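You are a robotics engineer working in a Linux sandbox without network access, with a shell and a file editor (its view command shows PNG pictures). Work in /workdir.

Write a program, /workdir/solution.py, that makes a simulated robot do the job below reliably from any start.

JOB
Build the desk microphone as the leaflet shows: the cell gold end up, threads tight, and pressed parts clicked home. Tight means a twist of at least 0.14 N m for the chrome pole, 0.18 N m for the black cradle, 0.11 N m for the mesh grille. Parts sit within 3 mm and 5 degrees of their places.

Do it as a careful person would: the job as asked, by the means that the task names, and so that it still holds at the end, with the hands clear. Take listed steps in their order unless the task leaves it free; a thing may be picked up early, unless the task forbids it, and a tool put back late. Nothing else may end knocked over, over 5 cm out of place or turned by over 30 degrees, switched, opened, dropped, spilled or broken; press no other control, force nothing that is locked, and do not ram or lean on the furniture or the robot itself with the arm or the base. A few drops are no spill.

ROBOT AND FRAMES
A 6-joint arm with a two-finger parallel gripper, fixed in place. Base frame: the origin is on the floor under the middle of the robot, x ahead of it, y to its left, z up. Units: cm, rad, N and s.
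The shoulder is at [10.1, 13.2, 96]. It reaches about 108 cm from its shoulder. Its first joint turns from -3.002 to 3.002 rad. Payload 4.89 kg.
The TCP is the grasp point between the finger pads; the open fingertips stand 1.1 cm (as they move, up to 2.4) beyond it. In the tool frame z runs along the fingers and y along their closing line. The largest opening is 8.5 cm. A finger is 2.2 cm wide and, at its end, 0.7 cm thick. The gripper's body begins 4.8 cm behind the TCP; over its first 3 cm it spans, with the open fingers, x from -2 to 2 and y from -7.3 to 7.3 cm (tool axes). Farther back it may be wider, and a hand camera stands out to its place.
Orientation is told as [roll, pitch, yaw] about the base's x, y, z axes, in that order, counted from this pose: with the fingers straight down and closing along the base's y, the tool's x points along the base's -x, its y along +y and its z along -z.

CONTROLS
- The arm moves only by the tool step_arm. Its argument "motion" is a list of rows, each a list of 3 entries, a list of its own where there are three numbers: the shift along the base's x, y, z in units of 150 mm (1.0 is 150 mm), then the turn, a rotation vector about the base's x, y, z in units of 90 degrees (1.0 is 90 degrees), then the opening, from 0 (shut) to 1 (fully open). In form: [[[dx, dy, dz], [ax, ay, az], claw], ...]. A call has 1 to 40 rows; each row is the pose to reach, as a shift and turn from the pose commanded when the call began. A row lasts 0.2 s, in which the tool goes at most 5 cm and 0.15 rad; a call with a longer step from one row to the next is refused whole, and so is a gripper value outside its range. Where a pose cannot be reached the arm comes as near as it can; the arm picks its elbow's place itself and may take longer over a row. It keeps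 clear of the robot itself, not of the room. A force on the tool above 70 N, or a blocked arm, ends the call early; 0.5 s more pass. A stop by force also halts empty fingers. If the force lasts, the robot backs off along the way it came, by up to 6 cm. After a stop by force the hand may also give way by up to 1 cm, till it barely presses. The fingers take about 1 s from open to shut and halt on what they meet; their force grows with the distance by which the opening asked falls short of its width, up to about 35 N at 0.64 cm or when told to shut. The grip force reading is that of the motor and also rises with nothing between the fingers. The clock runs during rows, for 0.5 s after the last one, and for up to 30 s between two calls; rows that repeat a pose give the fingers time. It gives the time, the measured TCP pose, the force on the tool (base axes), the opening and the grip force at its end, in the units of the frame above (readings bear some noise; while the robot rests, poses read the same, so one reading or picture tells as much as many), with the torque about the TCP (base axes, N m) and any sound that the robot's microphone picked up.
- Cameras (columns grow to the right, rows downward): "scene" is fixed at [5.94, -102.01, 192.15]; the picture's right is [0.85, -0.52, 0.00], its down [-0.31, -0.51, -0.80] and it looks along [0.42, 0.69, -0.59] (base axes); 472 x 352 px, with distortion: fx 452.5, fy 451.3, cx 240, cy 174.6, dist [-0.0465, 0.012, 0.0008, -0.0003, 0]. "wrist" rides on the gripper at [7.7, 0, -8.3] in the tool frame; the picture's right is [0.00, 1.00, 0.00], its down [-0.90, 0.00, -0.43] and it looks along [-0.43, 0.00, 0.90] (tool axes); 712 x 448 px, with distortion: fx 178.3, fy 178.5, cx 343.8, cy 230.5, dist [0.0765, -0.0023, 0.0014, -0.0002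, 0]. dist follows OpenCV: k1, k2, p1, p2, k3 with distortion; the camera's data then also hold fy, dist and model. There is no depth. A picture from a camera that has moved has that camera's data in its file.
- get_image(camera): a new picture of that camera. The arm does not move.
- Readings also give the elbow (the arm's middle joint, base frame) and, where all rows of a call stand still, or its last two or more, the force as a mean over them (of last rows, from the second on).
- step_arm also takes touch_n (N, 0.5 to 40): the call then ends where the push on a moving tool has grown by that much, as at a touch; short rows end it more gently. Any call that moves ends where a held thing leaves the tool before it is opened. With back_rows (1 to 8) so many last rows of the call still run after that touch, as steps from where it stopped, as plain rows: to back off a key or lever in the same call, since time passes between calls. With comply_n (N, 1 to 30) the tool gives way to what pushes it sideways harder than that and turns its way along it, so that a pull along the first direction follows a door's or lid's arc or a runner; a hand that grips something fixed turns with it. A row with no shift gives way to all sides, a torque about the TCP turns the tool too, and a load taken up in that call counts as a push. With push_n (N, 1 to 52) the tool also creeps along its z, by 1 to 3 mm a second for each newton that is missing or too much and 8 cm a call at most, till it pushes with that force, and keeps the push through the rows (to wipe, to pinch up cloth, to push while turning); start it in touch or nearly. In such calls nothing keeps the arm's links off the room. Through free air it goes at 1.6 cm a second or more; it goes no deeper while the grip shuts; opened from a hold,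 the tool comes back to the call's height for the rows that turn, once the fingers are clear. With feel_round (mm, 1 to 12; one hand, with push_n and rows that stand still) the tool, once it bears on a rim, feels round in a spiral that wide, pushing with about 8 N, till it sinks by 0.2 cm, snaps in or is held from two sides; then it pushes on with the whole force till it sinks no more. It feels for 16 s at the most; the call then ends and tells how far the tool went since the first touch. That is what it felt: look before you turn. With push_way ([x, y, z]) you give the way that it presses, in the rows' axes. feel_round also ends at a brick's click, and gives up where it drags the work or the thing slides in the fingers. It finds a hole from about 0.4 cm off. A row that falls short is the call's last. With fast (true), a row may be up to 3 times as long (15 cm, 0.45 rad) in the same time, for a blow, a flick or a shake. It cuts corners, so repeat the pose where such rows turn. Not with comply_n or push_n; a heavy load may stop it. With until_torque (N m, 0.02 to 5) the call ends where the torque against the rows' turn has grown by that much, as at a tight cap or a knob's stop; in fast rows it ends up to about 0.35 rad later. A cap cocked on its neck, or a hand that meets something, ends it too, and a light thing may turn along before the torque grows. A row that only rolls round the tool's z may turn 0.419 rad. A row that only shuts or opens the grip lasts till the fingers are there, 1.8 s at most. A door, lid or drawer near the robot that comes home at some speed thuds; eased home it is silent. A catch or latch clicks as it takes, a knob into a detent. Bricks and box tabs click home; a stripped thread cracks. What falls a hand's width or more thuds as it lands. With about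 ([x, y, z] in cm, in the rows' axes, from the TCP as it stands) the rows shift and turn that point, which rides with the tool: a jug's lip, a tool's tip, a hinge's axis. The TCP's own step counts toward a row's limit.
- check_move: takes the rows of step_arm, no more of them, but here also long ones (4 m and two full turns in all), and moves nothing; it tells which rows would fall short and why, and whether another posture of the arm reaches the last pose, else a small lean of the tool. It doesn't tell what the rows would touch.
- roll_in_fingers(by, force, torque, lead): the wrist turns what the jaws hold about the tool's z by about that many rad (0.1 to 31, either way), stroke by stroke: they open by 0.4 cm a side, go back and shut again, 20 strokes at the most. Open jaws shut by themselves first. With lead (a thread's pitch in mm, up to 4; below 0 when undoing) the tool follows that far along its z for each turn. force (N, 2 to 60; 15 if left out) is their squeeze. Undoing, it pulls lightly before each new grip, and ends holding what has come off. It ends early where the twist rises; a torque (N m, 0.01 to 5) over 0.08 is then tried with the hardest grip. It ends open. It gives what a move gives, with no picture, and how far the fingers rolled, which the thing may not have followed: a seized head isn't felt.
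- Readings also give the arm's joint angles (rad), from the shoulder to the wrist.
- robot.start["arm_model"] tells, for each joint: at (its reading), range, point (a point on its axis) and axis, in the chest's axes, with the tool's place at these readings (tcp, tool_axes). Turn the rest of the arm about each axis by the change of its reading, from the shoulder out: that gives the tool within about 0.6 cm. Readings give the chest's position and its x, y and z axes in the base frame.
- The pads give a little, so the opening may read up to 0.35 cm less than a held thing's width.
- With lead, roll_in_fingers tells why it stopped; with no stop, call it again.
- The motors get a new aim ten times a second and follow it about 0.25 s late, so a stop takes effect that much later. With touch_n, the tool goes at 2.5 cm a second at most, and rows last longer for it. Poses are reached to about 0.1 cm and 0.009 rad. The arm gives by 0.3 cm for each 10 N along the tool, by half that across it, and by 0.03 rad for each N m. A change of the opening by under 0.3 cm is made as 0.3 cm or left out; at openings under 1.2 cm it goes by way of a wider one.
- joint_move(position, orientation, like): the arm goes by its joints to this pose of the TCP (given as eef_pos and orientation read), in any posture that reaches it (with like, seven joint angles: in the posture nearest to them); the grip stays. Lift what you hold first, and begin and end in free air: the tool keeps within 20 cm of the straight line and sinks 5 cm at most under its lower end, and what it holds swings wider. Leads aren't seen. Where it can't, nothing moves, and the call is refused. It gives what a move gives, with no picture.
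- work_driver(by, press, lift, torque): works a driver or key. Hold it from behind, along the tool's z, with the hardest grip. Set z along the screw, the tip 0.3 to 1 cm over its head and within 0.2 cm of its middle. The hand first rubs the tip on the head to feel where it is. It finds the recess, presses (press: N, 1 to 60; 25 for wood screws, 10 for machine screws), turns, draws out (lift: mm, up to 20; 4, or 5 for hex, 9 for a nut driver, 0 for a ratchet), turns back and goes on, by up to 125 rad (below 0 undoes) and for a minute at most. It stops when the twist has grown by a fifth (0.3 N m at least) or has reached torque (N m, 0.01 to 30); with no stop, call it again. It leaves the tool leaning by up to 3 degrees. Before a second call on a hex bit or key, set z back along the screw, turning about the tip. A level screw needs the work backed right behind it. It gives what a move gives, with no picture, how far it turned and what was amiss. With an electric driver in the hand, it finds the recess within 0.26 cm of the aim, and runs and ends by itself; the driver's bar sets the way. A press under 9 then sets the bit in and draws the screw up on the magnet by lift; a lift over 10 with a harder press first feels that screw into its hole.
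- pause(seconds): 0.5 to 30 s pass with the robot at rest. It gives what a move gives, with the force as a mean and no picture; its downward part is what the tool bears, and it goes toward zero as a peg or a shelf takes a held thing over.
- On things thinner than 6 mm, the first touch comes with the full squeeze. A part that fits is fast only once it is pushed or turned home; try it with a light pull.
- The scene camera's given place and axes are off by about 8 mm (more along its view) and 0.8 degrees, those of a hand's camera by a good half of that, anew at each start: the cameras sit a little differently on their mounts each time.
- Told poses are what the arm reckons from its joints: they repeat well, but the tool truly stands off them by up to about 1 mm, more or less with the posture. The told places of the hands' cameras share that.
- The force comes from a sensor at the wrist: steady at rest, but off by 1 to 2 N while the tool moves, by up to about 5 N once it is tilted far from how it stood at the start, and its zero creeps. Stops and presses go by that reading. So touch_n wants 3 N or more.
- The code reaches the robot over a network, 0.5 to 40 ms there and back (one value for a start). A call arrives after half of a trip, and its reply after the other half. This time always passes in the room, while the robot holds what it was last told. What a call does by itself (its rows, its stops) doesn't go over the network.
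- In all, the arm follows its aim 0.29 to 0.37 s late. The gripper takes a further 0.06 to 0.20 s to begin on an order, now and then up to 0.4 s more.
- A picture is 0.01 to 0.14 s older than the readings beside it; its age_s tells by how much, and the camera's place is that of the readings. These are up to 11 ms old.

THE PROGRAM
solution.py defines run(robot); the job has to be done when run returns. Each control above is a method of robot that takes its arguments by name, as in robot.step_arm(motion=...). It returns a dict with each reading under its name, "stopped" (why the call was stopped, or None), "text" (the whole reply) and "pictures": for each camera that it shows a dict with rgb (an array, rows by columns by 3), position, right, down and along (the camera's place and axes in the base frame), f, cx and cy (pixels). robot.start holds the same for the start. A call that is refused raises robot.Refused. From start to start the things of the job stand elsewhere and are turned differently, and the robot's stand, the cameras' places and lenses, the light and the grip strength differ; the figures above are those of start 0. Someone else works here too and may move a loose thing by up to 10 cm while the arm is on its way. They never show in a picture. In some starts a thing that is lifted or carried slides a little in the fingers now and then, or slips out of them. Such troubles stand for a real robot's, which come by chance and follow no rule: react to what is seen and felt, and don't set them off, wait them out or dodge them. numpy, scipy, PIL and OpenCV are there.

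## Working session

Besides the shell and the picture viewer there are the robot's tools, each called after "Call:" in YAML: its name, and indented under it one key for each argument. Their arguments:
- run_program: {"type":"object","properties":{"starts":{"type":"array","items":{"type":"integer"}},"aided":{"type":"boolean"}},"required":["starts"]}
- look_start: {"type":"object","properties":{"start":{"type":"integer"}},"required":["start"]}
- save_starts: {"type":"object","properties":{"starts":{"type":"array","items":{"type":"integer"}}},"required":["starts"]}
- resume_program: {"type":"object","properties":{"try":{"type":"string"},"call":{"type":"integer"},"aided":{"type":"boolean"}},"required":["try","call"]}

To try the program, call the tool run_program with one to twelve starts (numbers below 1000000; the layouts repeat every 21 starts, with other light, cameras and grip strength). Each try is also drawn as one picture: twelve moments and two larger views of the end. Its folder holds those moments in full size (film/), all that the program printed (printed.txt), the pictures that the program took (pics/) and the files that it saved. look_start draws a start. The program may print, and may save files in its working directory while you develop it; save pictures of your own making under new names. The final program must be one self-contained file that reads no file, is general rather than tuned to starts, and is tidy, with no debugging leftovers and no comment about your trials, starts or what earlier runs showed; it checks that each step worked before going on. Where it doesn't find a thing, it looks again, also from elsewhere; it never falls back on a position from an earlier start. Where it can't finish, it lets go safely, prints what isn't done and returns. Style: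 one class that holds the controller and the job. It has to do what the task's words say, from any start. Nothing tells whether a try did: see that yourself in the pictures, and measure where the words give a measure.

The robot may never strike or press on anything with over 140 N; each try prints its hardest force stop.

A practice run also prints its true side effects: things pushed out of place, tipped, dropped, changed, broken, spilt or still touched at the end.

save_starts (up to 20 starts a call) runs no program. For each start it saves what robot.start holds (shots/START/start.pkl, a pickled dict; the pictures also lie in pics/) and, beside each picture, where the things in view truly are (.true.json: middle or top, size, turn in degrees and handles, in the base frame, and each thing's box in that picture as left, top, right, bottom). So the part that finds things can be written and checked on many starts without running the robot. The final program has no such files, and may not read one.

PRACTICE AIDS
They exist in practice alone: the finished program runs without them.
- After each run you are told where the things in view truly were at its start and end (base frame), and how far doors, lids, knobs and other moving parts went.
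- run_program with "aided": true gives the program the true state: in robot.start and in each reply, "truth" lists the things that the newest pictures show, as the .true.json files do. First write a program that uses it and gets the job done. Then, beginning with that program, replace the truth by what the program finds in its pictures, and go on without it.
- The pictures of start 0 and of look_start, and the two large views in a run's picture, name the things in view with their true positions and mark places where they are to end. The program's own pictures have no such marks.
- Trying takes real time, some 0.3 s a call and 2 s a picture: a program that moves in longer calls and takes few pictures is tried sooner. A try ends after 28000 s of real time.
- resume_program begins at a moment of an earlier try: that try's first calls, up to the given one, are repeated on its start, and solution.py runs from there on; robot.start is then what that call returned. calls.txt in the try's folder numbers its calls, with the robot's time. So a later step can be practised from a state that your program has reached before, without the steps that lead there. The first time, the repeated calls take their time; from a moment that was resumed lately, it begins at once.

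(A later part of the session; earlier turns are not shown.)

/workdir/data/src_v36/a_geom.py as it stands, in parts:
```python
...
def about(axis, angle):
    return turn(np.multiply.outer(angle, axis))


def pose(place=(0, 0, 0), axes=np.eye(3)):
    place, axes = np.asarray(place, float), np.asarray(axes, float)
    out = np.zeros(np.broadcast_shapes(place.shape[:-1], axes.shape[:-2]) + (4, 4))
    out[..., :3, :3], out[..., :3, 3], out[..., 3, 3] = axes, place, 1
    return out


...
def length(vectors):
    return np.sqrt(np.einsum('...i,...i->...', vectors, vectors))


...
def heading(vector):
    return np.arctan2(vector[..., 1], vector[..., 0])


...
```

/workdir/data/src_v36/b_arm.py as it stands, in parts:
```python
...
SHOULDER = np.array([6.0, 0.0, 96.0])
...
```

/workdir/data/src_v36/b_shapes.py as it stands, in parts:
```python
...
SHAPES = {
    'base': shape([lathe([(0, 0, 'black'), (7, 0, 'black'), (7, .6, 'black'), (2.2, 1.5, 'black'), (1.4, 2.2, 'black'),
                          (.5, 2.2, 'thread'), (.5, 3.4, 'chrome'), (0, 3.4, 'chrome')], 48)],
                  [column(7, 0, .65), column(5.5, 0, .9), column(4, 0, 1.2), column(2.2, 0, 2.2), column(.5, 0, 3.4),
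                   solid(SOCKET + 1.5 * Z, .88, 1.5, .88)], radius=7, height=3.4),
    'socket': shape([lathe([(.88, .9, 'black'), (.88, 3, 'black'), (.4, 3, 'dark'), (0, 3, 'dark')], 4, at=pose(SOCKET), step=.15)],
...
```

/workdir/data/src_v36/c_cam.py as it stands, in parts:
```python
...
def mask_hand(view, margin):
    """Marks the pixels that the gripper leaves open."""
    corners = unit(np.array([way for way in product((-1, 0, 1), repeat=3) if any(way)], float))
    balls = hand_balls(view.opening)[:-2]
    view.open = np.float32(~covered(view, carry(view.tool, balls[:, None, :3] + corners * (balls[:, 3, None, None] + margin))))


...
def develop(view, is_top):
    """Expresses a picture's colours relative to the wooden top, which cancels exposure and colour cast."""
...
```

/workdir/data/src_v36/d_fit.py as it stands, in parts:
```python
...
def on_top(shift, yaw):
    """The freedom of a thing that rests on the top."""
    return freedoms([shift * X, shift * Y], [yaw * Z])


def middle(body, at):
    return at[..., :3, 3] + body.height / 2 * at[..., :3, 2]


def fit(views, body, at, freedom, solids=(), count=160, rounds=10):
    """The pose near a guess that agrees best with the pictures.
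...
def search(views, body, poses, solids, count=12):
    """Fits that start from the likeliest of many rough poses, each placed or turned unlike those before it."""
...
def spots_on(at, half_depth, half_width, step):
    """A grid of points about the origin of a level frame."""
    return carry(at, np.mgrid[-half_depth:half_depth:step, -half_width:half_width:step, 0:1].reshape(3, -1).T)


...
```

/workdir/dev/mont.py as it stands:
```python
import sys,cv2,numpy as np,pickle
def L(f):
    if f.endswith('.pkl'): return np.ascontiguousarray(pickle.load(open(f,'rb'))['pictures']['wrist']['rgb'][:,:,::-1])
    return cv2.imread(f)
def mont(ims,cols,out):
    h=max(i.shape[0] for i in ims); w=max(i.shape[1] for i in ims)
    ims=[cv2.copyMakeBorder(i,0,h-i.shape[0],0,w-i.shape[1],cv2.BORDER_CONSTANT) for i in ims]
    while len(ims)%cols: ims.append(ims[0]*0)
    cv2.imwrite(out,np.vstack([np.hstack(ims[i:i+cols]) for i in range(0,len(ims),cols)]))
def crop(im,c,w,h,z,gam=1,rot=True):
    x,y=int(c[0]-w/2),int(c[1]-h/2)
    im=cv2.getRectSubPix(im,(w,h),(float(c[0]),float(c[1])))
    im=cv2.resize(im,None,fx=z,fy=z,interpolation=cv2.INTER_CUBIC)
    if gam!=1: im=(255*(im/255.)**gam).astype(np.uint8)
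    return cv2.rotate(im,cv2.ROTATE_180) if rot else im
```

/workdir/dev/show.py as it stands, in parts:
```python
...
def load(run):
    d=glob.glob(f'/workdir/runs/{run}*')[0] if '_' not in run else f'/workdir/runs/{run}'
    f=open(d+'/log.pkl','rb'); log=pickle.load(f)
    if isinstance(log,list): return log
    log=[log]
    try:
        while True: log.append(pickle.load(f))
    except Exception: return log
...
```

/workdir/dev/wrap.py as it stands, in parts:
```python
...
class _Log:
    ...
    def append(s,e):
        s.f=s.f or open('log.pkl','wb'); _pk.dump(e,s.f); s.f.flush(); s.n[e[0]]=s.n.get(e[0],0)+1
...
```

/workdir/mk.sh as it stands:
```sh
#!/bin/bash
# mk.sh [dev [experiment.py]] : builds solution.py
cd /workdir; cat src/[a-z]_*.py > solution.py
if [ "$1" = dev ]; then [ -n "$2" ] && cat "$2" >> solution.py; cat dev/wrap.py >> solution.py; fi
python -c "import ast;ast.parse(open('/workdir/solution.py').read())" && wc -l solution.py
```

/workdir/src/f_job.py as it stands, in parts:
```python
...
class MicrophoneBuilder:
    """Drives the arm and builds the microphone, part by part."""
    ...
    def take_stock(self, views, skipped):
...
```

Call:
run_program:
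  starts: [139,140,141,142,143,144,145,146,147,148]

```text
start 139: the program ran to its end; ended at 1043 s after 367 calls; force stops 0; side effects: none; picture: runs/037_start139/film.png
truly, at the start (base frame, cm): round stand base middle [80.4, 16.4, 81.7], turned -91.0 degrees; red damping ring middle [88.3, -7.1, 80.4], turned 33.0 degrees; green cell middle [83.4, -2.9, 82.5], turned 77.0 degrees; chrome pole middle [82.5, 6.6, 81.1], turned 3.0 degrees; black cradle middle [72.6, 38.5, 82.1], turned -101.0 degrees; microphone barrel middle [82.7, 44.5, 81.9], turned -123.0 degrees; gold topped capsule middle [74.1, 48.2, 81.5], turned 19.0 degrees; mesh grille middle [80.0, 35.0, 82.6], turned -94.0 degrees; pop shield middle [73.9, -9.2, 92.1], turned -17.0 degrees
truly, at the end (base frame, cm): round stand base middle [80.4, 16.4, 81.7], turned -91.0 degrees; red damping ring middle [88.3, -7.1, 80.4], turned 33.0 degrees; green cell middle [83.4, -2.9, 82.5], turned 77.0 degrees; chrome pole middle [84.5, 29.3, 83.9], turned -146.0 degrees; black cradle middle [72.6, 38.5, 82.1], turned -101.0 degrees; microphone barrel middle [82.3, 49.9, 81.9], turned -18.0 degrees; gold topped capsule middle [74.1, 48.2, 81.5], turned 19.0 degrees; mesh grille middle [80.0, 35.0, 82.6], turned -94.0 degrees; pop shield middle [73.9, -9.2, 92.1], turned -17.0 degrees
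truly, parts that move: top sideboard drawer slides from 0 (shut) to 308 (open) mm: 0 at the start, 0 to 0 on the way, 0 at the end
pole: the fingers have not got hold of the pole
pole: the fingers have not got hold of the pole
pole: the fingers have not got hold of the pole
pole: the fingers have not got hold of the pole
pole: the fingers have not got hold of the pole
pole: the fingers have not got hold of the pole
pole: the fingers have not got hold of the pole
pole: the fingers have not got hold of the pole
Not done: pole, ring, cradle, barrel, cell, capsule, grille, shield.

start 140: the program ran to its end; ended at 1838 s after 689 calls; force stops 0; side effects: none; picture: runs/037_start140/film.png
truly, at the start (base frame, cm): round stand base middle [83.0, 7.4, 81.7], turned -94.0 degrees; red damping ring middle [90.7, -6.8, 80.5], turned 75.0 degrees; green cell middle [81.9, -5.9, 82.5], turned 68.0 degrees; chrome pole middle [84.0, -5.8, 81.1], turned -24.0 degrees; black cradle middle [85.0, 32.8, 82.1], turned -153.0 degrees; microphone barrel middle [79.9, 41.8, 81.9], turned -28.0 degrees; gold topped capsule middle [82.3, 25.4, 81.5], turned -152.0 degrees; mesh grille middle [89.6, 22.1, 82.1], turned -91.0 degrees; pop shield middle [78.7, -22.7, 92.1], turned -7.0 degrees; oak parts block middle [79.3, -17.6, 81.1], turned -97.0 degrees
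truly, at the end (base frame, cm): round stand base middle [79.9, 14.1, 81.7], turned -95.0 degrees; red damping ring middle [80.0, 14.1, 88.7], turned 58.0 degrees; chrome pole middle [79.9, 14.1, 86.2], turned 153.0 degrees; black cradle middle [79.9, 14.1, 91.2], turned -27.0 degrees; microphone barrel middle [79.9, 14.1, 95.2], turned -96.0 degrees; mesh grille middle [79.9, 14.1, 100.6], turned -92.0 degrees; pop shield middle [79.5, 8.7, 93.1], turned 86.0 degrees
truly, parts that move: top sideboard drawer slides from 0 (shut) to 308 (open) mm: 0 at the start, 0 to 0 on the way, 0 at the end; left sideboard door turns from 0 (shut) to 108 (open) degrees: 0 at the start, 0 to 0 on the way, 0 at the end
pole: the base is not where it was
The microphone is built.

start 141: the program ran to its end; ended at 2130 s after 777 calls; force stops 0; side effects: none; picture: runs/037_start141/film.png
truly, at the start (base frame, cm): round stand base middle [80.9, 6.4, 81.7], turned -90.0 degrees; red damping ring middle [83.0, -8.3, 80.4], turned 162.0 degrees; green cell middle [92.3, -19.0, 82.5], turned -164.0 degrees; chrome pole middle [87.9, -19.8, 81.1], turned 82.0 degrees; black cradle middle [79.0, 25.9, 82.1], turned -102.0 degrees; microphone barrel middle [80.9, 35.3, 81.9], turned 72.0 degrees; gold topped capsule middle [74.1, 17.3, 81.5], turned -45.0 degrees; mesh grille middle [82.7, 18.3, 82.1], turned 25.0 degrees; pop shield middle [74.1, -16.8, 92.1], turned 6.0 degrees
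truly, at the end (base frame, cm): round stand base middle [80.8, 6.4, 81.7], turned -90.0 degrees; red damping ring middle [80.8, 6.4, 88.7], turned 145.0 degrees; chrome pole middle [80.8, 6.4, 86.2], turned -159.0 degrees; black cradle middle [80.8, 6.4, 91.2], turned -9.0 degrees; microphone barrel middle [80.8, 6.4, 95.2], turned 163.0 degrees; mesh grille middle [80.8, 6.4, 100.6], turned -76.0 degrees; pop shield middle [80.8, 0.9, 93.1], turned 90.0 degrees; oak parts block middle [73.6, -11.7, 81.1], turned -84.0 degrees
truly, parts that move: top sideboard drawer slides from 0 (shut) to 308 (open) mm: 0 at the start, 0 to 0 on the way, 0 at the end; left sideboard door turns from 0 (shut) to 108 (open) degrees: 0 at the start, 0 to 0 on the way, 0 at the end
pole: the pole has slipped
The microphone is built.

start 142: the program ran to its end; ended at 1831 s after 710 calls; force stops 0; side effects: none; picture: runs/037_start142/film.png
truly, at the start (base frame, cm): round stand base middle [89.0, 5.5, 81.7], turned -100.0 degrees; red damping ring middle [91.4, -26.0, 80.4], turned -103.0 degrees; green cell middle [80.4, -7.6, 82.5], turned 6.0 degrees; chrome pole middle [91.0, -13.7, 81.1], turned -74.0 degrees; black cradle middle [82.0, 19.6, 82.1], turned -103.0 degrees; microphone barrel middle [93.1, 24.9, 84.3], turned -65.0 degrees; gold topped capsule middle [87.0, 30.4, 81.5], turned -52.0 degrees; mesh grille middle [91.1, 18.5, 82.6], turned -95.0 degrees; pop shield middle [83.6, -26.1, 92.1], turned -4.0 degrees
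truly, at the end (base frame, cm): round stand base middle [89.0, 5.3, 81.7], turned -100.0 degrees; red damping ring middle [89.0, 5.3, 88.7], turned -72.0 degrees; chrome pole middle [89.0, 5.3, 86.2], turned -64.0 degrees; black cradle middle [89.0, 5.3, 91.2], turned 34.0 degrees; microphone barrel middle [89.0, 5.3, 95.2], turned -48.0 degrees; mesh grille middle [89.0, 5.3, 100.6], turned 60.0 degrees; pop shield middle [88.0, -0.1, 93.1], turned 80.0 degrees
truly, parts that move: top sideboard drawer slides from 0 (shut) to 308 (open) mm: 0 at the start, 0 to 0 on the way, 0 at the end; left sideboard door turns from 0 (shut) to 108 (open) degrees: 0 at the start, 0 to 0 on the way, 0 at the end
pole: the pole has slipped
The microphone is built.

start 143: the program ran to its end; ended at 1800 s after 659 calls; force stops 0; side effects: none; picture: runs/037_start143/film.png
truly, at the start (base frame, cm): round stand base middle [47.6, 63.9, 81.7], turned -54.0 degrees; red damping ring middle [55.6, 46.9, 80.4], turned -125.0 degrees; green cell middle [72.8, 54.1, 82.5], turned 90.0 degrees; chrome pole middle [60.9, 37.2, 81.1], turned -91.0 degrees; black cradle middle [40.2, 75.3, 82.1], turned -28.0 degrees; microphone barrel middle [34.6, 83.4, 81.9], turned 9.0 degrees; gold topped capsule middle [28.4, 73.2, 81.5], turned 14.0 degrees; mesh grille middle [23.6, 82.7, 82.1], turned 87.0 degrees; pop shield middle [69.4, 46.7, 92.1], turned 61.0 degrees
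truly, at the end (base frame, cm): round stand base middle [47.8, 64.0, 81.7], turned -55.0 degrees; red damping ring middle [47.9, 63.9, 88.7], turned -127.0 degrees; chrome pole middle [47.8, 64.0, 86.2], turned -106.0 degrees; black cradle middle [47.8, 64.0, 91.2], turned 87.0 degrees; microphone barrel middle [47.8, 64.0, 95.2], turned -67.0 degrees; mesh grille middle [47.8, 64.0, 100.6], turned -21.0 degrees; pop shield middle [51.0, 59.5, 93.1], turned 126.0 degrees
truly, parts that move: top sideboard drawer slides from 0 (shut) to 308 (open) mm: 0 at the start, 0 to 0 on the way, 0 at the end; left sideboard door turns from 0 (shut) to 108 (open) degrees: 0 at the start, 0 to 0 on the way, 0 at the end
The microphone is built.

start 144: the program ran to its end; ended at 1772 s after 683 calls; force stops 0; side effects: none; picture: runs/037_start144/film.png
truly, at the start (base frame, cm): round stand base middle [89.0, 12.6, 81.7], turned -154.0 degrees; red damping ring middle [82.5, 0.0, 80.4], turned 7.0 degrees; green cell middle [94.6, -10.9, 82.5], turned -169.0 degrees; chrome pole middle [95.0, -2.4, 81.1], turned -106.0 degrees; black cradle middle [84.0, 26.4, 82.1], turned -179.0 degrees; microphone barrel middle [84.2, 43.0, 81.9], turned -114.0 degrees; gold topped capsule middle [83.2, 34.4, 81.5], turned 139.0 degrees; mesh grille middle [93.5, 27.8, 82.6], turned -87.0 degrees; pop shield middle [87.8, -13.7, 92.1], turned 0.0 degrees
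truly, at the end (base frame, cm): round stand base middle [89.1, 12.5, 81.7], turned -154.0 degrees; red damping ring middle [89.1, 12.6, 88.7], turned 7.0 degrees; chrome pole middle [89.1, 12.5, 86.2], turned -55.0 degrees; black cradle middle [89.1, 12.5, 91.2], turned -66.0 degrees; microphone barrel middle [89.1, 12.5, 95.2], turned -145.0 degrees; mesh grille middle [89.1, 12.5, 100.6], turned 65.0 degrees; pop shield middle [84.1, 10.1, 93.1], turned 26.0 degrees
truly, parts that move: top sideboard drawer slides from 0 (shut) to 308 (open) mm: 0 at the start, 0 to 0 on the way, 0 at the end; left sideboard door turns from 0 (shut) to 108 (open) degrees: 0 at the start, 0 to 0 on the way, 0 at the end
The microphone is built.

start 145: the program ran to its end; ended at 2045 s after 772 calls; force stops 0; side effects: none; picture: runs/037_start145/film.png
truly, at the start (base frame, cm): round stand base middle [89.6, 11.0, 81.7], turned -79.0 degrees; red damping ring middle [95.3, -7.2, 80.4], turned -36.0 degrees; green cell middle [94.6, -15.5, 82.5], turned -96.0 degrees; chrome pole middle [87.7, -2.8, 81.1], turned -36.0 degrees; black cradle middle [83.5, 25.8, 82.1], turned -111.0 degrees; microphone barrel middle [82.9, 42.2, 81.9], turned -123.0 degrees; gold topped capsule middle [88.9, 35.1, 81.5], turned 168.0 degrees; mesh grille middle [92.2, 28.8, 82.1], turned 15.0 degrees; pop shield middle [88.6, -19.1, 92.1], turned 9.0 degrees
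truly, at the end (base frame, cm): round stand base middle [89.5, 10.8, 81.7], turned -80.0 degrees; red damping ring middle [89.5, 10.8, 88.7], turned -32.0 degrees; chrome pole middle [89.5, 10.8, 86.2], turned 40.0 degrees; black cradle middle [89.5, 10.8, 91.2], turned 15.0 degrees; microphone barrel middle [89.5, 10.8, 95.2], turned -152.0 degrees; mesh grille middle [89.5, 10.8, 100.6], turned 88.0 degrees; pop shield middle [90.5, 5.4, 93.1], turned 101.0 degrees
truly, parts that move: top sideboard drawer slides from 0 (shut) to 308 (open) mm: 0 at the start, 0 to 0 on the way, 0 at the end; left sideboard door turns from 0 (shut) to 108 (open) degrees: 0 at the start, 0 to 0 on the way, 0 at the end
grille: the grille has slipped
grille: the grille has slipped
The microphone is built.

start 146: the program ran to its end; ended at 1864 s after 671 calls; force stops 0; side effects: none; picture: runs/037_start146/film.png
truly, at the start (base frame, cm): round stand base middle [80.2, 16.9, 81.7], turned -87.0 degrees; red damping ring middle [87.5, -10.2, 80.4], turned -136.0 degrees; green cell middle [74.3, -12.2, 82.5], turned -90.0 degrees; chrome pole middle [77.5, -20.1, 81.1], turned 176.0 degrees; black cradle middle [76.4, 28.5, 82.1], turned -85.0 degrees; microphone barrel middle [76.1, 37.9, 81.9], turned 80.0 degrees; gold topped capsule middle [72.0, 48.2, 81.5], turned 22.0 degrees; mesh grille middle [83.5, 30.0, 82.1], turned 35.0 degrees; pop shield middle [78.7, -5.9, 92.1], turned 1.0 degrees
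truly, at the end (base frame, cm): round stand base middle [80.2, 17.0, 81.7], turned -87.0 degrees; red damping ring middle [80.2, 17.0, 88.7], turned -131.0 degrees; chrome pole middle [80.2, 17.0, 86.2], turned 66.0 degrees; black cradle middle [80.2, 17.0, 91.2], turned 14.0 degrees; microphone barrel middle [80.2, 17.0, 95.2], turned -179.0 degrees; mesh grille middle [80.2, 17.0, 100.6], turned 22.0 degrees; pop shield middle [80.4, 11.5, 93.1], turned 94.0 degrees; oak parts block middle [78.6, -0.7, 81.1], turned -89.0 degrees
truly, parts that move: top sideboard drawer slides from 0 (shut) to 308 (open) mm: 0 at the start, 0 to 0 on the way, 0 at the end; left sideboard door turns from 0 (shut) to 108 (open) degrees: 0 at the start, 0 to 0 on the way, 0 at the end
The microphone is built.

start 147: the program ran to its end; ended at 1719 s after 644 calls; force stops 0; side effects: none; picture: runs/037_start147/film.png
truly, at the start (base frame, cm): round stand base middle [78.6, 12.9, 81.7], turned -103.0 degrees; red damping ring middle [70.6, -0.2, 80.4], turned 167.0 degrees; green cell middle [84.7, -0.9, 82.5], turned -77.0 degrees; chrome pole middle [89.2, -16.2, 81.1], turned 122.0 degrees; black cradle middle [81.7, 26.4, 82.1], turned 34.0 degrees; microphone barrel middle [85.1, 41.7, 81.9], turned -100.0 degrees; gold topped capsule middle [73.6, 25.5, 81.5], turned 141.0 degrees; mesh grille middle [74.4, 49.1, 82.1], turned 155.0 degrees; pop shield middle [76.3, -9.8, 92.1], turned 1.0 degrees
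truly, at the end (base frame, cm): round stand base middle [78.6, 12.9, 81.7], turned -103.0 degrees; red damping ring middle [78.6, 13.0, 88.7], turned 165.0 degrees; chrome pole middle [78.6, 12.9, 86.2], turned 10.0 degrees; black cradle middle [78.6, 12.9, 91.2], turned 160.0 degrees; microphone barrel middle [78.6, 12.9, 95.2], turned -65.0 degrees; mesh grille middle [78.6, 12.9, 100.6], turned 28.0 degrees; pop shield middle [77.3, 7.6, 93.1], turned 76.0 degrees; oak parts block middle [76.3, -4.6, 81.1], turned -89.0 degrees
truly, parts that move: top sideboard drawer slides from 0 (shut) to 308 (open) mm: 0 at the start, 0 to 0 on the way, 0 at the end; left sideboard door turns from 0 (shut) to 108 (open) degrees: 0 at the start, 0 to 0 on the way, 0 at the end
The microphone is built.

start 148: the program ran to its end; ended at 1924 s after 726 calls; force stops 0; side effects: none; picture: runs/037_start148/film.png
truly, at the start (base frame, cm): round stand base middle [82.6, 10.0, 81.7], turned 174.0 degrees; red damping ring middle [80.4, -2.0, 80.4], turned 127.0 degrees; green cell middle [78.6, -23.9, 82.5], turned 30.0 degrees; chrome pole middle [91.9, -15.5, 81.1], turned -163.0 degrees; black cradle middle [88.0, 22.2, 82.1], turned -11.0 degrees; microphone barrel middle [85.9, 32.0, 81.9], turned -139.0 degrees; gold topped capsule middle [79.0, 21.7, 81.5], turned -94.0 degrees; mesh grille middle [79.2, 40.2, 82.1], turned -128.0 degrees; pop shield middle [82.8, -18.7, 92.1], turned 0.0 degrees
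truly, at the end (base frame, cm): round stand base middle [82.7, 10.1, 81.7], turned 173.0 degrees; red damping ring middle [82.7, 10.2, 88.7], turned 122.0 degrees; chrome pole middle [82.7, 10.1, 86.2], turned -56.0 degrees; black cradle middle [82.7, 10.1, 91.2], turned 121.0 degrees; microphone barrel middle [82.7, 10.1, 95.2], turned -150.0 degrees; mesh grille middle [82.7, 10.1, 100.6], turned -88.0 degrees; pop shield middle [77.3, 10.7, 93.1], turned -7.0 degrees
truly, parts that move: top sideboard drawer slides from 0 (shut) to 308 (open) mm: 0 at the start, 0 to 0 on the way, 0 at the end; left sideboard door turns from 0 (shut) to 108 (open) degrees: 0 at the start, 0 to 0 on the way, 0 at the end
barrel: the barrel has slipped
The microphone is built.
```

```bash
cd /workdir/runs/037_start139; head -c 1500 calls.txt; echo; sed -n 20,110p calls.txt | cut -c1-170; ls pics | head -80 | tr '\n' ' '
```

```text
1 3.3 s step_arm
2 3.3 s get_image
3 6.8 s step_arm
4 6.8 s get_image
5 12.1 s step_arm
6 12.1 s get_image
7 15.2 s step_arm
8 15.2 s get_image
9 18.6 s step_arm
10 18.6 s get_image
11 21.2 s step_arm
12 21.2 s get_image
13 24.4 s step_arm
14 24.4 s get_image
15 27.0 s step_arm
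16 27.0 s get_image
17 30.2 s step_arm
18 30.2 s get_image
19 65.5 s step_arm
20 65.5 s get_image
21 71.0 s step_arm
22 73.4 s step_arm
23 73.4 s get_image
24 79.0 s step_arm
25 83.3 s step_arm
26 83.3 s get_image
27 88.7 s step_arm
28 88.7 s get_image
29 93.7 s step_arm
30 93.7 s get_image
31 102.9 s step_arm
32 108.2 s step_arm
33 110.6 s step_arm
34 110.6 s get_image
35 116.2 s step_arm
36 120.1 s step_arm
37 120.1 s get_image
38 125.5 s step_arm
39 127.8 s step_arm
40 127.8 s get_image
41 133.7 s step_arm
42 139.0 s step_arm
43 142.5 s step_arm
44 142.5 s get_image
45 148.0 s step_arm
46 152.5 s step_arm
47 152.5 s get_image
48 157.9 s step_arm
49 160.0 s step_arm
50 160.0 s get_image
51 170.9 s step_arm
52 170.9 s get_image
53 172.5 s step_arm
54 174.0 s step_arm
55 176.9 s step_arm
56 178.4 s step_arm
57 180.3 s step_arm
58 185.9 s step_arm
59 187.6 s step_arm
60 191.2 s step_arm
61 192.4 s step_arm
62 194.1 s step_arm
63 200.7 s step_arm
64 206.0 s step_arm
65 207.5 s step_arm
66 207.5 s get_image
67 210.3 s step_arm
68 210.3 s get_image
69 212.7 s step_arm
70 212.7 s get_image
71 223.9 s step_arm
72 229.2 s step_arm
73 229.2 s get_image
74 230.8 s step_arm
75 232.3 s step_arm
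76 233.8 s step_ar
20 65.5 s get_image
21 71.0 s step_arm
22 73.4 s step_arm
23 73.4 s get_image
24 79.0 s step_arm
25 83.3 s step_arm
26 83.3 s get_image
27 88.7 s step_arm
28 88.7 s get_image
29 93.7 s step_arm
30 93.7 s get_image
31 102.9 s step_arm
32 108.2 s step_arm
33 110.6 s step_arm
34 110.6 s get_image
35 116.2 s step_arm
36 120.1 s step_arm
37 120.1 s get_image
38 125.5 s step_arm
39 127.8 s step_arm
40 127.8 s get_image
41 133.7 s step_arm
42 139.0 s step_arm
43 142.5 s step_arm
44 142.5 s get_image
45 148.0 s step_arm
46 152.5 s step_arm
47 152.5 s get_image
48 157.9 s step_arm
49 160.0 s step_arm
50 160.0 s get_image
51 170.9 s step_arm
52 170.9 s get_image
53 172.5 s step_arm
54 174.0 s step_arm
55 176.9 s step_arm
56 178.4 s step_arm
57 180.3 s step_arm
58 185.9 s step_arm
59 187.6 s step_arm
60 191.2 s step_arm
61 192.4 s step_arm
62 194.1 s step_arm
63 200.7 s step_arm
64 206.0 s step_arm
65 207.5 s step_arm
66 207.5 s get_image
67 210.3 s step_arm
68 210.3 s get_image
69 212.7 s step_arm
70 212.7 s get_image
71 223.9 s step_arm
72 229.2 s step_arm
73 229.2 s get_image
74 230.8 s step_arm
75 232.3 s step_arm
76 233.8 s step_arm
77 237.3 s step_arm
78 238.8 s step_arm
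79 240.7 s step_arm
80 246.3 s step_arm
81 250.4 s step_arm
82 254.0 s step_arm
83 255.2 s step_arm
84 257.1 s step_arm
85 260.8 s step_arm
86 260.8 s get_image
87 265.6 s step_arm
88 265.6 s get_image
89 270.4 s step_arm
90 270.4 s get_image
91 278.0 s step_arm
92 280.1 s step_arm
93 280.1 s get_image
94 282.9 s step_arm
95 282.9 s get_image
96 285.3 s step_arm
97 285.3 s get_image
98 296.5 s step_arm
99 298.3 s step_arm
100 298.3 s get_image
101 300.0 s step_arm
102 301.5 s step_arm
103 303.0 s step_arm
104 306.0 s step_arm
105 307.9 s step_arm
106 309.4 s step_arm
107 311.0 s step_arm
108 316.3 s step_arm
109 318.4 s step_arm
110 318.4 s get_image
000_scene.json 000_scene.png 000_wrist.json 000_wrist.png 002_wrist.json 002_wrist.png 005_wrist.json 005_wrist.png 008_wrist.json 008_wrist.png 010_wrist.json 010_wrist.png 013_wrist.json 013_wrist.png 015_wrist.json 015_wrist.png 018_wrist.json 018_wrist.png 020_wrist.json 020_wrist.png 023_wrist.json 023_wrist.png 026_wrist.json 026_wrist.png 030_wrist.json 030_wrist.png 034_wrist.json 034_wrist.png 037_wrist.json 037_wrist.png 039_wrist.json 039_wrist.png 045_wrist.json 045_wrist.png 049_wrist.json 049_wrist.png 053_wrist.json 053_wrist.png 058_wrist.json 058_wrist.png 062_wrist.json 062_wrist.png 066_wrist.json 066_wrist.png 069_wrist.json 069_wrist.png 086_wrist.json 086_wrist.png 088_wrist.json 088_wrist.png 090_wrist.json 090_wrist.png 094_wrist.json 094_wrist.png 109_wrist.json 109_wrist.png 112_wrist.json 112_wrist.png 114_wrist.json 114_wrist.png 118_wrist.json 118_wrist.png 120_wrist.json 120_wrist.png 122_wrist.json 122_wrist.png 126_wrist.json 126_wrist.png 137_wrist.json 137_wrist.png 139_wrist.json 139_wrist.png 141_wrist.json 141_wrist.png 143_wrist.json 143_wrist.png 145_wrist.json 145_wrist.png 148_wrist.json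 148_wrist.png 
```

View /workdir/runs/037_start139/film.png

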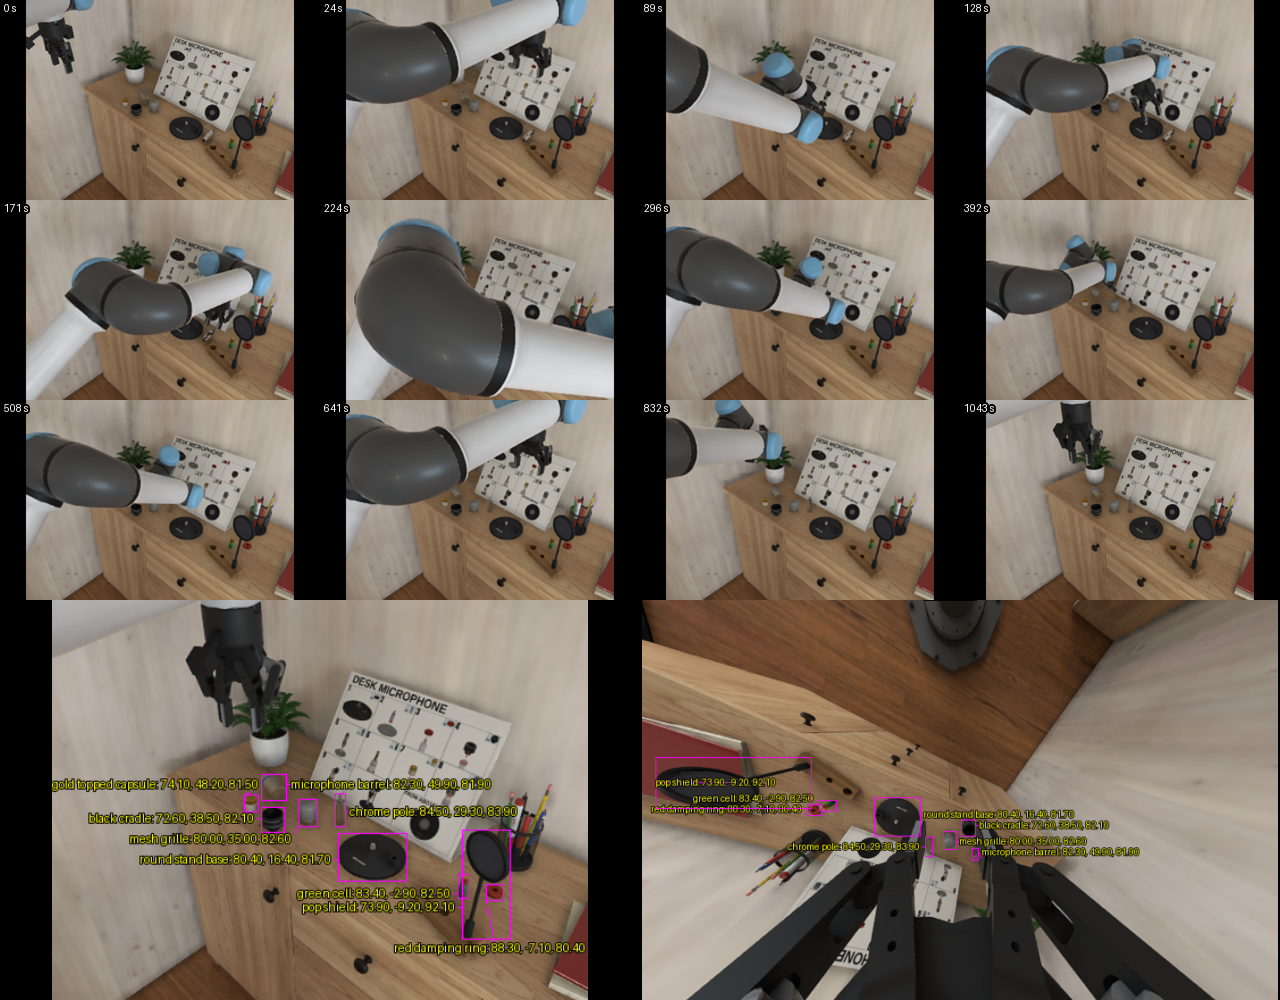

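```bash
cd /workdir/runs/037_start139; ls pics/*.png | wc -l; cat pics/086_wrist.json; python - <<'E'
import json,glob,numpy as np
calls=[l.split() for l in open('calls.txt')]
g=[c for c in calls if c[3]=='get_image']
fs=sorted(glob.glob('pics/*_wrist.json'))[1:]
for c,f in zip(g,fs):
    j=json.load(open(f)); p=np.array(j['position']); a=np.array(j['along'])
    print(c[0],c[1],f[5:8],np.round(p,1),'aim',np.round(p+a*(82-p[2])/a[2],1)[:2])
E
```

```text
132
{"position": [89.09, -26.09, 89.27], "right": [-0.8657, -0.5004, 0.0047], "down": [-0.2475, 0.4363, 0.8651], "along": [-0.435, 0.7478, -0.5016], "f": 178.3, "cx": 343.8, "cy": 230.5, "fy": 178.5, "dist": [0.0765, -0.0023, 0.0014, -0.0002, 0], "model": "radial", "age_s": 0.109}2 3.3 002 [ 46.2  19.  126. ] aim [95.5 42.4]
4 6.8 005 [ 51.   31.1 107.9] aim [124.4  28.8]
6 12.1 008 [ 64.7  54.2 117.9] aim [94.6 47.9]
8 15.2 010 [ 70.1  54.4 117.9] aim [75.4 38.2]
10 18.6 013 [ 67.6  42.8 117. ] aim [80.6 42.4]
12 21.2 015 [ 67.   29.6 117.9] aim [97.6 28.6]
14 24.4 018 [ 72.4   9.6 118. ] aim [89.4  9. ]
16 27.0 020 [ 66.1  -3.3 118. ] aim [96.4  1. ]
18 30.2 023 [ 73.8 -11.6 117.9] aim [80.2  4.4]
20 65.5 026 [79.8  8.8 95.7] aim [80.2 15.3]
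23 73.4 030 [80.8 24.1 95.6] aim [80.4 17.7]
26 83.3 034 [90.1 -0.3 96.7] aim [77.5 21.6]
28 88.7 037 [60.9 16.5 96.7] aim [86.3 16.6]
30 93.7 039 [85.4 35.4 96.8] aim [78.7 10.8]
34 110.6 045 [90.7  0.6 90.6] aim [80.  11.1]
37 120.1 049 [65.6  7.3 90.6] aim [79.9 11. ]
40 127.8 053 [84.  25.6 90.6] aim [80.1 11.1]
44 142.5 058 [90.1 -6.4 89.3] aim [83.8  4.4]
47 152.5 062 [67.5  6.6 89.3] aim [80.   6.6]
50 160.0 066 [86.4 21.  89.2] aim [83.1  8.9]
52 170.9 069 [79.8  6.5 95.8] aim [82.3  6.6]
66 207.5 086 [ 89.1 -26.1  89.3] aim [ 82.8 -15.3]
68 210.3 088 [ 77.8 -27.5  89.4] aim [ 81.  -15.5]
70 212.7 090 [ 71.  -23.6  89.1] aim [ 79.8 -14.9]
73 229.2 094 [ 79.6 -16.7  96.8] aim [ 82.4 -12.3]
86 260.8 109 [88.3 14.8 92.1] aim [83.7 31.6]
88 265.6 112 [69.9 25.5 92.1] aim [86.7 29.9]
90 270.4 114 [80.5 43.8 92.1] aim [85.1 27. ]
93 280.1 118 [79.7 31.  89.3] aim [88.5 39.8]
95 282.9 120 [75.3 41.5 89.2] aim [87.7 41.5]
97 285.3 122 [77.3 49.2 89.2] aim [88.1 42.8]
100 298.3 126 [80.7 28.  85.4] aim [85.3 36.4]
110 318.4 137 [ 51.8  30.8 107.9] aim [124.5  30.4]
112 323.6 139 [ 64.7  54.3 117.9] aim [95.  48.7]
114 326.8 141 [ 70.2  54.6 117.9] aim [76.  38.5]
116 330.2 143 [ 67.1  42.4 117. ] aim [80.2 42.3]
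118 332.8 145 [ 67.8  29.6 118. ] aim [98.1 29.7]
120 336.0 148 [ 73.7   9.7 118. ] aim [90.8  9.5]
122 338.6 150 [ 67.8  -3.2 118. ] aim [97.9  1.9]
124 341.8 152 [ 75.7 -11.4 118. ] aim [81.6  4.8]
126 371.3 155 [79.9  8.8 95.6] aim [80.3 15.2]
129 379.2 158 [80.8 24.2 95.5] aim [80.4 17.7]
132 387.2 161 [80.  30.9 89.2] aim [88.8 39.7]
134 390.1 163 [75.6 41.6 89.3] aim [88.1 41.6]
136 392.5 166 [77.6 48.9 89.3] aim [88.4 42.7]
139 406.1 169 [80.8 28.3 85.4] aim [85.7 36.7]
147 423.1 178 [ 49.   22.3 108. ] aim [121.6  21.2]
149 427.9 180 [ 65.4  48.1 117.9] aim [95.4 42.4]
151 431.1 182 [ 73.4  50.  118. ] aim [79.  33.7]
153 434.5 184 [ 70.5  37.5 117. ] aim [83.3 37.4]
155 437.5 187 [ 65.   21.2 118. ] aim [95.5 20.5]
157 440.7 189 [ 70.6   1.  118. ] aim [87.9  0.7]
159 443.3 191 [ 64.4 -11.9 118. ] aim [94.4 -7.1]
161 446.5 193 [ 72.4 -20.1 117.9] aim [78.6 -3.9]
164 474.7 197 [79.9  8.8 95.6] aim [80.3 15.3]
167 482.5 200 [80.7 24.2 95.5] aim [80.4 17.8]
170 490.5 203 [80.3 30.8 89.2] aim [89.  39.6]
172 493.3 205 [76.  41.5 89.3] aim [88.5 41.5]
174 495.8 207 [77.9 49.  89.2] aim [88.6 42.8]
177 509.7 211 [81.5 28.9 87.6] aim [86.3 37.3]
185 524.7 219 [ 56.4  40.2 108. ] aim [128.9  39. ]
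187 528.5 221 [ 62.1  56.9 117.9] aim [92.3 51.1]
189 531.7 223 [ 67.5  57.4 118. ] aim [73.1 41.1]
191 535.1 226 [ 64.8  46.1 117. ] aim [77.6 46. ]
193 537.8 228 [ 72.5  39.  118. ] aim [102.9  38.3]
195 541.0 230 [ 78.1  18.9 117.9] aim [95.3 18.7]
197 543.5 232 [ 71.9   6.  117.9] aim [102.   10.7]
199 546.8 234 [ 79.8  -2.1 118. ] aim [86.  13.7]
201 573.1 237 [79.9  8.8 95.5] aim [80.3 15.3]
204 581.0 240 [80.8 24.2 95.6] aim [80.5 17.7]
207 589.0 243 [80.6 30.9 89.1] aim [89.3 39.7]
209 591.4 245 [76.6 37.8 89.4] aim [88.7 41. ]
211 593.8 247 [76.5 45.5 89.2] aim [88.6 42.3]
214 608.5 251 [88.  39.7 96.3] aim [89.2 41.8]
221 623.5 258 [ 52.4  31.8 108. ] aim [124.9  29.9]
223 628.5 260 [ 64.3  53.6 117.9] aim [94.6 47.6]
225 631.7 262 [ 70.6  54.5 117.9] aim [76.  38.3]
227 635.1 264 [ 67.2  42.4 117. ] aim [80.1 42. ]
229 637.7 266 [ 68.4  30.4 117.9] aim [99.  29.6]
231 640.9 269 [ 74.   10.2 118. ] aim [91.   9.9]
233 643.5 271 [ 67.7  -2.6 117.9] aim [97.9  2. ]
235 646.7 273 [ 75.4 -10.8 118. ] aim [81.8  5.1]
237 675.5 276 [80.   8.9 95.6] aim [80.3 15.3]
240 683.4 279 [80.8 24.2 95.5] aim [80.4 17.7]
243 691.4 282 [80.6 31.  89.2] aim [89.4 40. ]
245 693.9 284 [76.7 37.8 89.2] aim [88.8 41. ]
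247 696.3 286 [76.7 45.5 89.3] aim [88.6 42.3]
249 709.0 288 [84.8 27.  85.3] aim [87.7 36. ]
258 726.2 298 [ 49.2  23.  108. ] aim [121.2  21.3]
260 731.0 300 [ 66.   48.5 117.9] aim [96.  42.2]
262 734.3 302 [ 73.2  49.8 118.1] aim [78.6 33.6]
264 737.7 304 [ 69.9  37.4 116.9] aim [83. 37.]
266 740.7 306 [ 65.3  21.5 117.9] aim [95.7 20.7]
268 743.9 308 [ 70.8   1.4 118. ] aim [87.8  0.9]
270 746.5 310 [ 64.4 -11.4 118. ] aim [94.5 -6.9]
272 749.7 313 [ 72.2 -19.7 117.9] aim [78.5 -3.6]
275 783.9 316 [79.9  8.8 95.6] aim [80.2 15.3]
278 791.8 320 [80.8 24.3 95.6] aim [80.4 17.7]
281 799.8 323 [80.7 30.8 89.3] aim [89.5 39.8]
283 802.6 325 [76.2 41.7 89.2] aim [88.6 41.7]
285 805.1 327 [78.3 49.  89.2] aim [89.  42.8]
287 818.5 329 [84.9 29.2 89.5] aim [88.3 37.6]
296 834.6 339 [ 56.7  40.6 108. ] aim [129.6  38.8]
298 838.2 341 [ 61.8  56.4 117.9] aim [91.9 50.6]
300 841.4 343 [ 68.   57.5 118.1] aim [73.1 41.4]
302 844.9 345 [ 65.1  46.2 116.9] aim [78.2 46. ]
304 847.5 347 [ 72.7  39.2 118. ] aim [103.2  38.5]
306 850.7 349 [ 77.2  18.7 117.9] aim [94.4 18.4]
308 853.3 351 [ 72.    6.2 118. ] aim [102.3  10.9]
310 856.5 353 [ 79.7  -2.  117.9] aim [86.2 14. ]
312 888.4 356 [79.9  8.8 95.6] aim [80.2 15.3]
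315 896.3 359 [80.9 24.2 95.5] aim [80.5 17.7]
318 904.4 362 [80.6 31.1 89.3] aim [89.4 39.9]
320 906.8 364 [76.7 37.8 89.2] aim [88.6 41. ]
322 909.2 366 [76.7 45.5 89.3] aim [88.7 42.3]
324 921.8 368 [84.8 28.2 87.7] aim [88.3 37.8]
331 935.4 376 [ 52.5  31.9 107.9] aim [125.5  29.9]
333 940.4 378 [ 64.5  53.7 118. ] aim [94.6 47.8]
335 943.6 380 [ 69.9  54.  118. ] aim [75.3 37.9]
337 947.0 382 [ 67.3  42.4 116.9] aim [80.4 42.1]
339 949.6 384 [ 68.6  30.5 117.9] aim [98.9 29.5]
341 952.9 386 [ 74.   10.3 118. ] aim [91.3  9.9]
343 955.5 388 [ 67.7  -2.6 118. ] aim [97.9  2. ]
345 958.7 390 [ 75.5 -10.8 118. ] aim [81.8  5.1]
347 993.4 393 [80.   8.8 95.4] aim [80.3 15.3]
350 1001.3 396 [80.8 24.1 95.6] aim [80.4 17.7]
353 1009.3 399 [80.7 31.1 89.3] aim [89.5 39.9]
355 1011.7 401 [76.8 37.9 89.2] aim [88.8 41.1]
357 1014.1 403 [76.8 45.5 89.3] aim [88.8 42.3]
359 1026.6 405 [84.9 27.6 87.4] aim [87.9 36.8]
```

```bash
cd /workdir/runs/037_start139; python - <<'E'
import cv2,numpy as np
ims=[]
for n in ('109','112','114','118','120','122'):
    im=cv2.imread(f'pics/{n}_wrist.png')[40:330,130:580]; im=cv2.resize(im,None,fx=1.15,fy=1.15); cv2.putText(im,n,(5,25),0,.8,(0,255,255),2); ims.append(im)
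cv2.imwrite('/tmp/a.png',np.vstack([np.hstack(ims[:3]),np.hstack(ims[3:])]))
E
```

```text
(no output)
```

View /tmp/a.png

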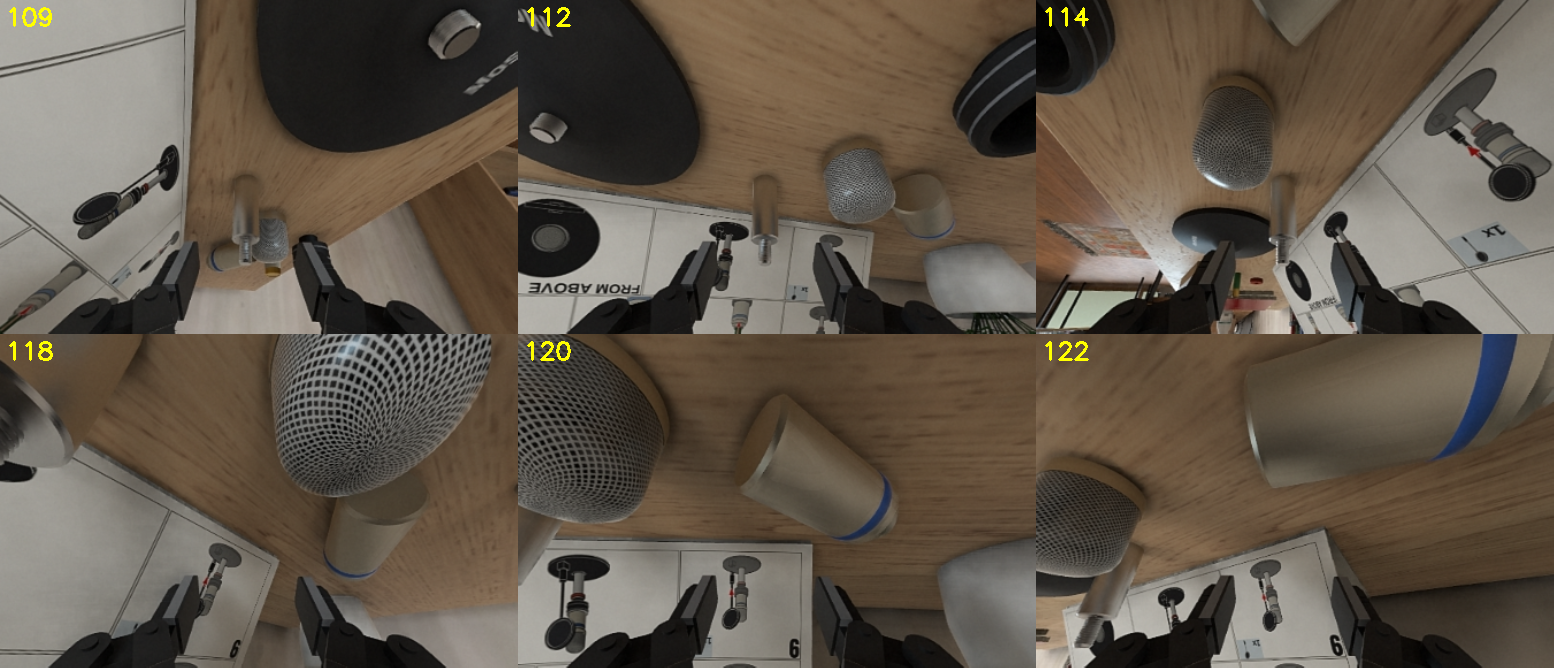

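```bash
cd /workdir/dev; cat dv.py | head -60; cat > rp.py <<'E'
"""views from a plain run's saved pictures"""
from show import *
import json
def pic(run,n,opening,b=None,is_top=None):
    d=f'/workdir/runs/{run}/pics/'
    def told(j): return pose(j['position'],np.column_stack([j[k] for k in('right','down','along')]))
    j=json.load(open(d+'%03d_wrist.json'%n)); rgb=cv2.imread(d+'%03d_wrist.png'%n)[:,:,::-1].copy()
    rel=pose([7.7,0,-8.25],np.column_stack([[0,1,0],[-.903,0,-.43],[-.43,0,.903]])); T=told(j)
    v=SimpleNamespace(rgb=rgb,told=T,at=T@(b.mount if b else np.eye(4)),dist=[float(k) for k in j['dist']],lens=[float(j[k]) for k in('f','fy','cx','cy')],tool=T@np.linalg.inv(rel),opening=opening,k=n)
    mask_hand(v,.15); develop(v,is_top or b.before_leaflet); return v
def numbers(run): return sorted(int(f[-13:-10]) for f in glob.glob(f'/workdir/runs/{run}/pics/*_wrist.png'))[1:]
def begin(run,spot):
    b=MicrophoneBuilder(SimpleNamespace(start={})); N=numbers(run); spot=np.array(spot,float); bearing=heading(spot-SHOULDER)
    view=pic(run,N[0],8.5,None,lambda p:length(p-spot)<25)
    spots = spots_on(pose(spot, about(Z, bearing)) @ pose(20 * X), 30, 45, 2)
    poses = pose(spots[:, None], about(Z, bearing + np.arange(-.7, .7, .08))).reshape(-1, 4, 4)
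    found = max(search([view], SHAPES['leaflet'], poses, []), key=lambda found: found.quality * found.area ** .2)
    b.things['leaflet']=fit([view], SHAPES['leaflet'], found.at, on_top(.7, .05)).at
    b.take_stock([pic(run,n,8.5,b) for n in N[1:9]],[]); return b
E
cat > t64.py <<'E'
from rp import *
b=begin('037_start139',[82,25,80]); pickle.dump((b.things,b.mount,b.top,b.walls),open('../data/s139.pkl','wb'))
for n,a in b.things.items(): print(n,middle(SHAPES[n],a),a[:3,2])
E
cd ..; ./mk.sh dev; cd dev; OMP_NUM_THREADS=1 python t64.py
```

```text
"""dev helpers on top of the program's modules"""
import sys,pickle,glob,time
sys.path.insert(0,'/workdir/dev')
from mont import mont,crop
for _f in sorted(glob.glob('/workdir/src/[a-z]_*.py')): exec(compile(open(_f).read(),_f,'exec'))
np.set_printoptions(precision=2,suppress=True,linewidth=190)
FIX=pickle.load(open('/workdir/data/fix.pkl','rb'))
NAMES={'round stand base':'base','chrome pole':'pole','red damping ring':'ring','black cradle':'cradle','green cell':'cell','gold topped capsule':'capsule','mesh grille':'grille','pop shield':'shield','oak parts block':'block','microphone barrel':'barrel','leaflet':'leaflet','fern':'fern','pen pot':'pens'}
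def rawview(pic,fix):
    told=pose(pic['position'],np.stack([pic['right'],pic['down'],pic['along']],1))
    return SimpleNamespace(rgb=pic['rgb'],told=told,at=told@pose(fix[:3],turn(fix[3:6])),dist=[float(x) for x in pic['dist']],lens=[float(pic[k]) for k in('f','fy','cx','cy')])
def overlay(v,items,centre=None,half=6,size=340,gam=0.65):
    """items: (body,pose)"""
    b,at=items[0]; c=carry(at,np.array([[0,0,b.height/2]]))[0] if centre is None else np.array(centre,float)
    q=project(v,c); w=half*v.lens[0]/((c-v.at[:3,3])@v.at[:3,2]); z=size/(2*w)
    M=np.array([[z,0,size/2-z*q[0]],[0,z,size/2-z*q[1]]],float)
    im=cv2.warpAffine(np.ascontiguousarray(v.rgb[:,:,::-1]),M,(size,size),flags=cv2.INTER_CUBIC); im=(255*(im/255.)**gam).astype(np.uint8)
    for b,at in items:
        P=carry(at,b.creases[outline(v,b,at),:3]); P=P[~hidden(v,P,placed(b.solids,at))]
        for a in project(v,P)*z+M[:,2]:
            if np.abs(a).max()<5000: cv2.circle(im,(int(a[0]*8),int(a[1]*8)),7,(0,255,0),-1,cv2.LINE_AA,3)
    return im
def survey(s):
    log=pickle.load(open(f'/workdir/data/survey{s}.pkl','rb')); P=[]; T={}
    for n,kw,o in log:
        for t in o.get('truth',[]):
            if t['name'] in NAMES: T[NAMES[t['name']]]=t
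        if 'eef_pos' in o: last=o
        if n=='get_image': P.append((o['pictures']['wrist'],last))
    return P,T
def lying(c,yaw,b): 
    R=about(Z,yaw)@about(Y,np.pi/2); return pose(np.array([c[0],c[1],TABLE+b.radius])-R[:,2]*b.height/2,R)
def tool_of(r): return pose(r['eef_pos'],Rotation.from_euler('xyz',r['orientation']).as_matrix()@hand_axes(0))
def table_frame(T):
    f=T['fern']; R=about(Z,(f['yaw']+90)*DEGREE); o=np.array(f['centre'])+R@[6.2,-40,0]; o[2]=TABLE
    return pose(o,R)
def devview(pic,r,fix,desk):
    v=rawview(pic,fix); v.tool=tool_of(r); v.opening=r['opening']; mask_hand(v,.15); inv=np.linalg.inv(desk)
    def top(p):
        q=carry(inv,p); return (q[:,0]>-29)&(q[:,0]<-10)&(np.abs(q[:,1])<45)
    develop(v,top); return v
def standing(t,dy=0): return pose([*t['centre'][:2],t['foot_top_z'][0]],about(Z,(t['yaw']+dy)*DEGREE))
def poses():
    W=pickle.load(open('/workdir/data/poses.pkl','rb'))
    for A in W.values(): A['books']=A.pop('magazines')
    return W
1665 solution.py
leaflet [99.8  24.54 93.25] [0. 0. 1.]
base [80.32 16.44 81.7 ] [0. 0. 1.]
fern [94.05 64.15 88.  ] [0. 0. 1.]
books [ 87.94 -34.73  81.1 ] [0. 0. 1.]
cradle [72.5  38.51 82.1 ] [0. 0. 1.]
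capsule [74.04 48.21 81.5 ] [0. 0. 1.]
ring [88.22 -7.09 80.45] [0. 0. 1.]
shield [73.83 -9.17 92.15] [0. 0. 1.]
pen pot [99.92 -5.17 80.15] [0. 0. 1.]
block [75.36 -4.1  81.1 ] [0. 0. 1.]
barrel [82.67 44.44 81.88] [0.54 0.84 0.  ]
grille [79.99 35.   82.65] [0. 0. 1.]
cell [83.31 -2.82 82.5 ] [0. 0. 1.]
pole [82.52  6.54 81.09] [1.   0.05 0.  ]
```

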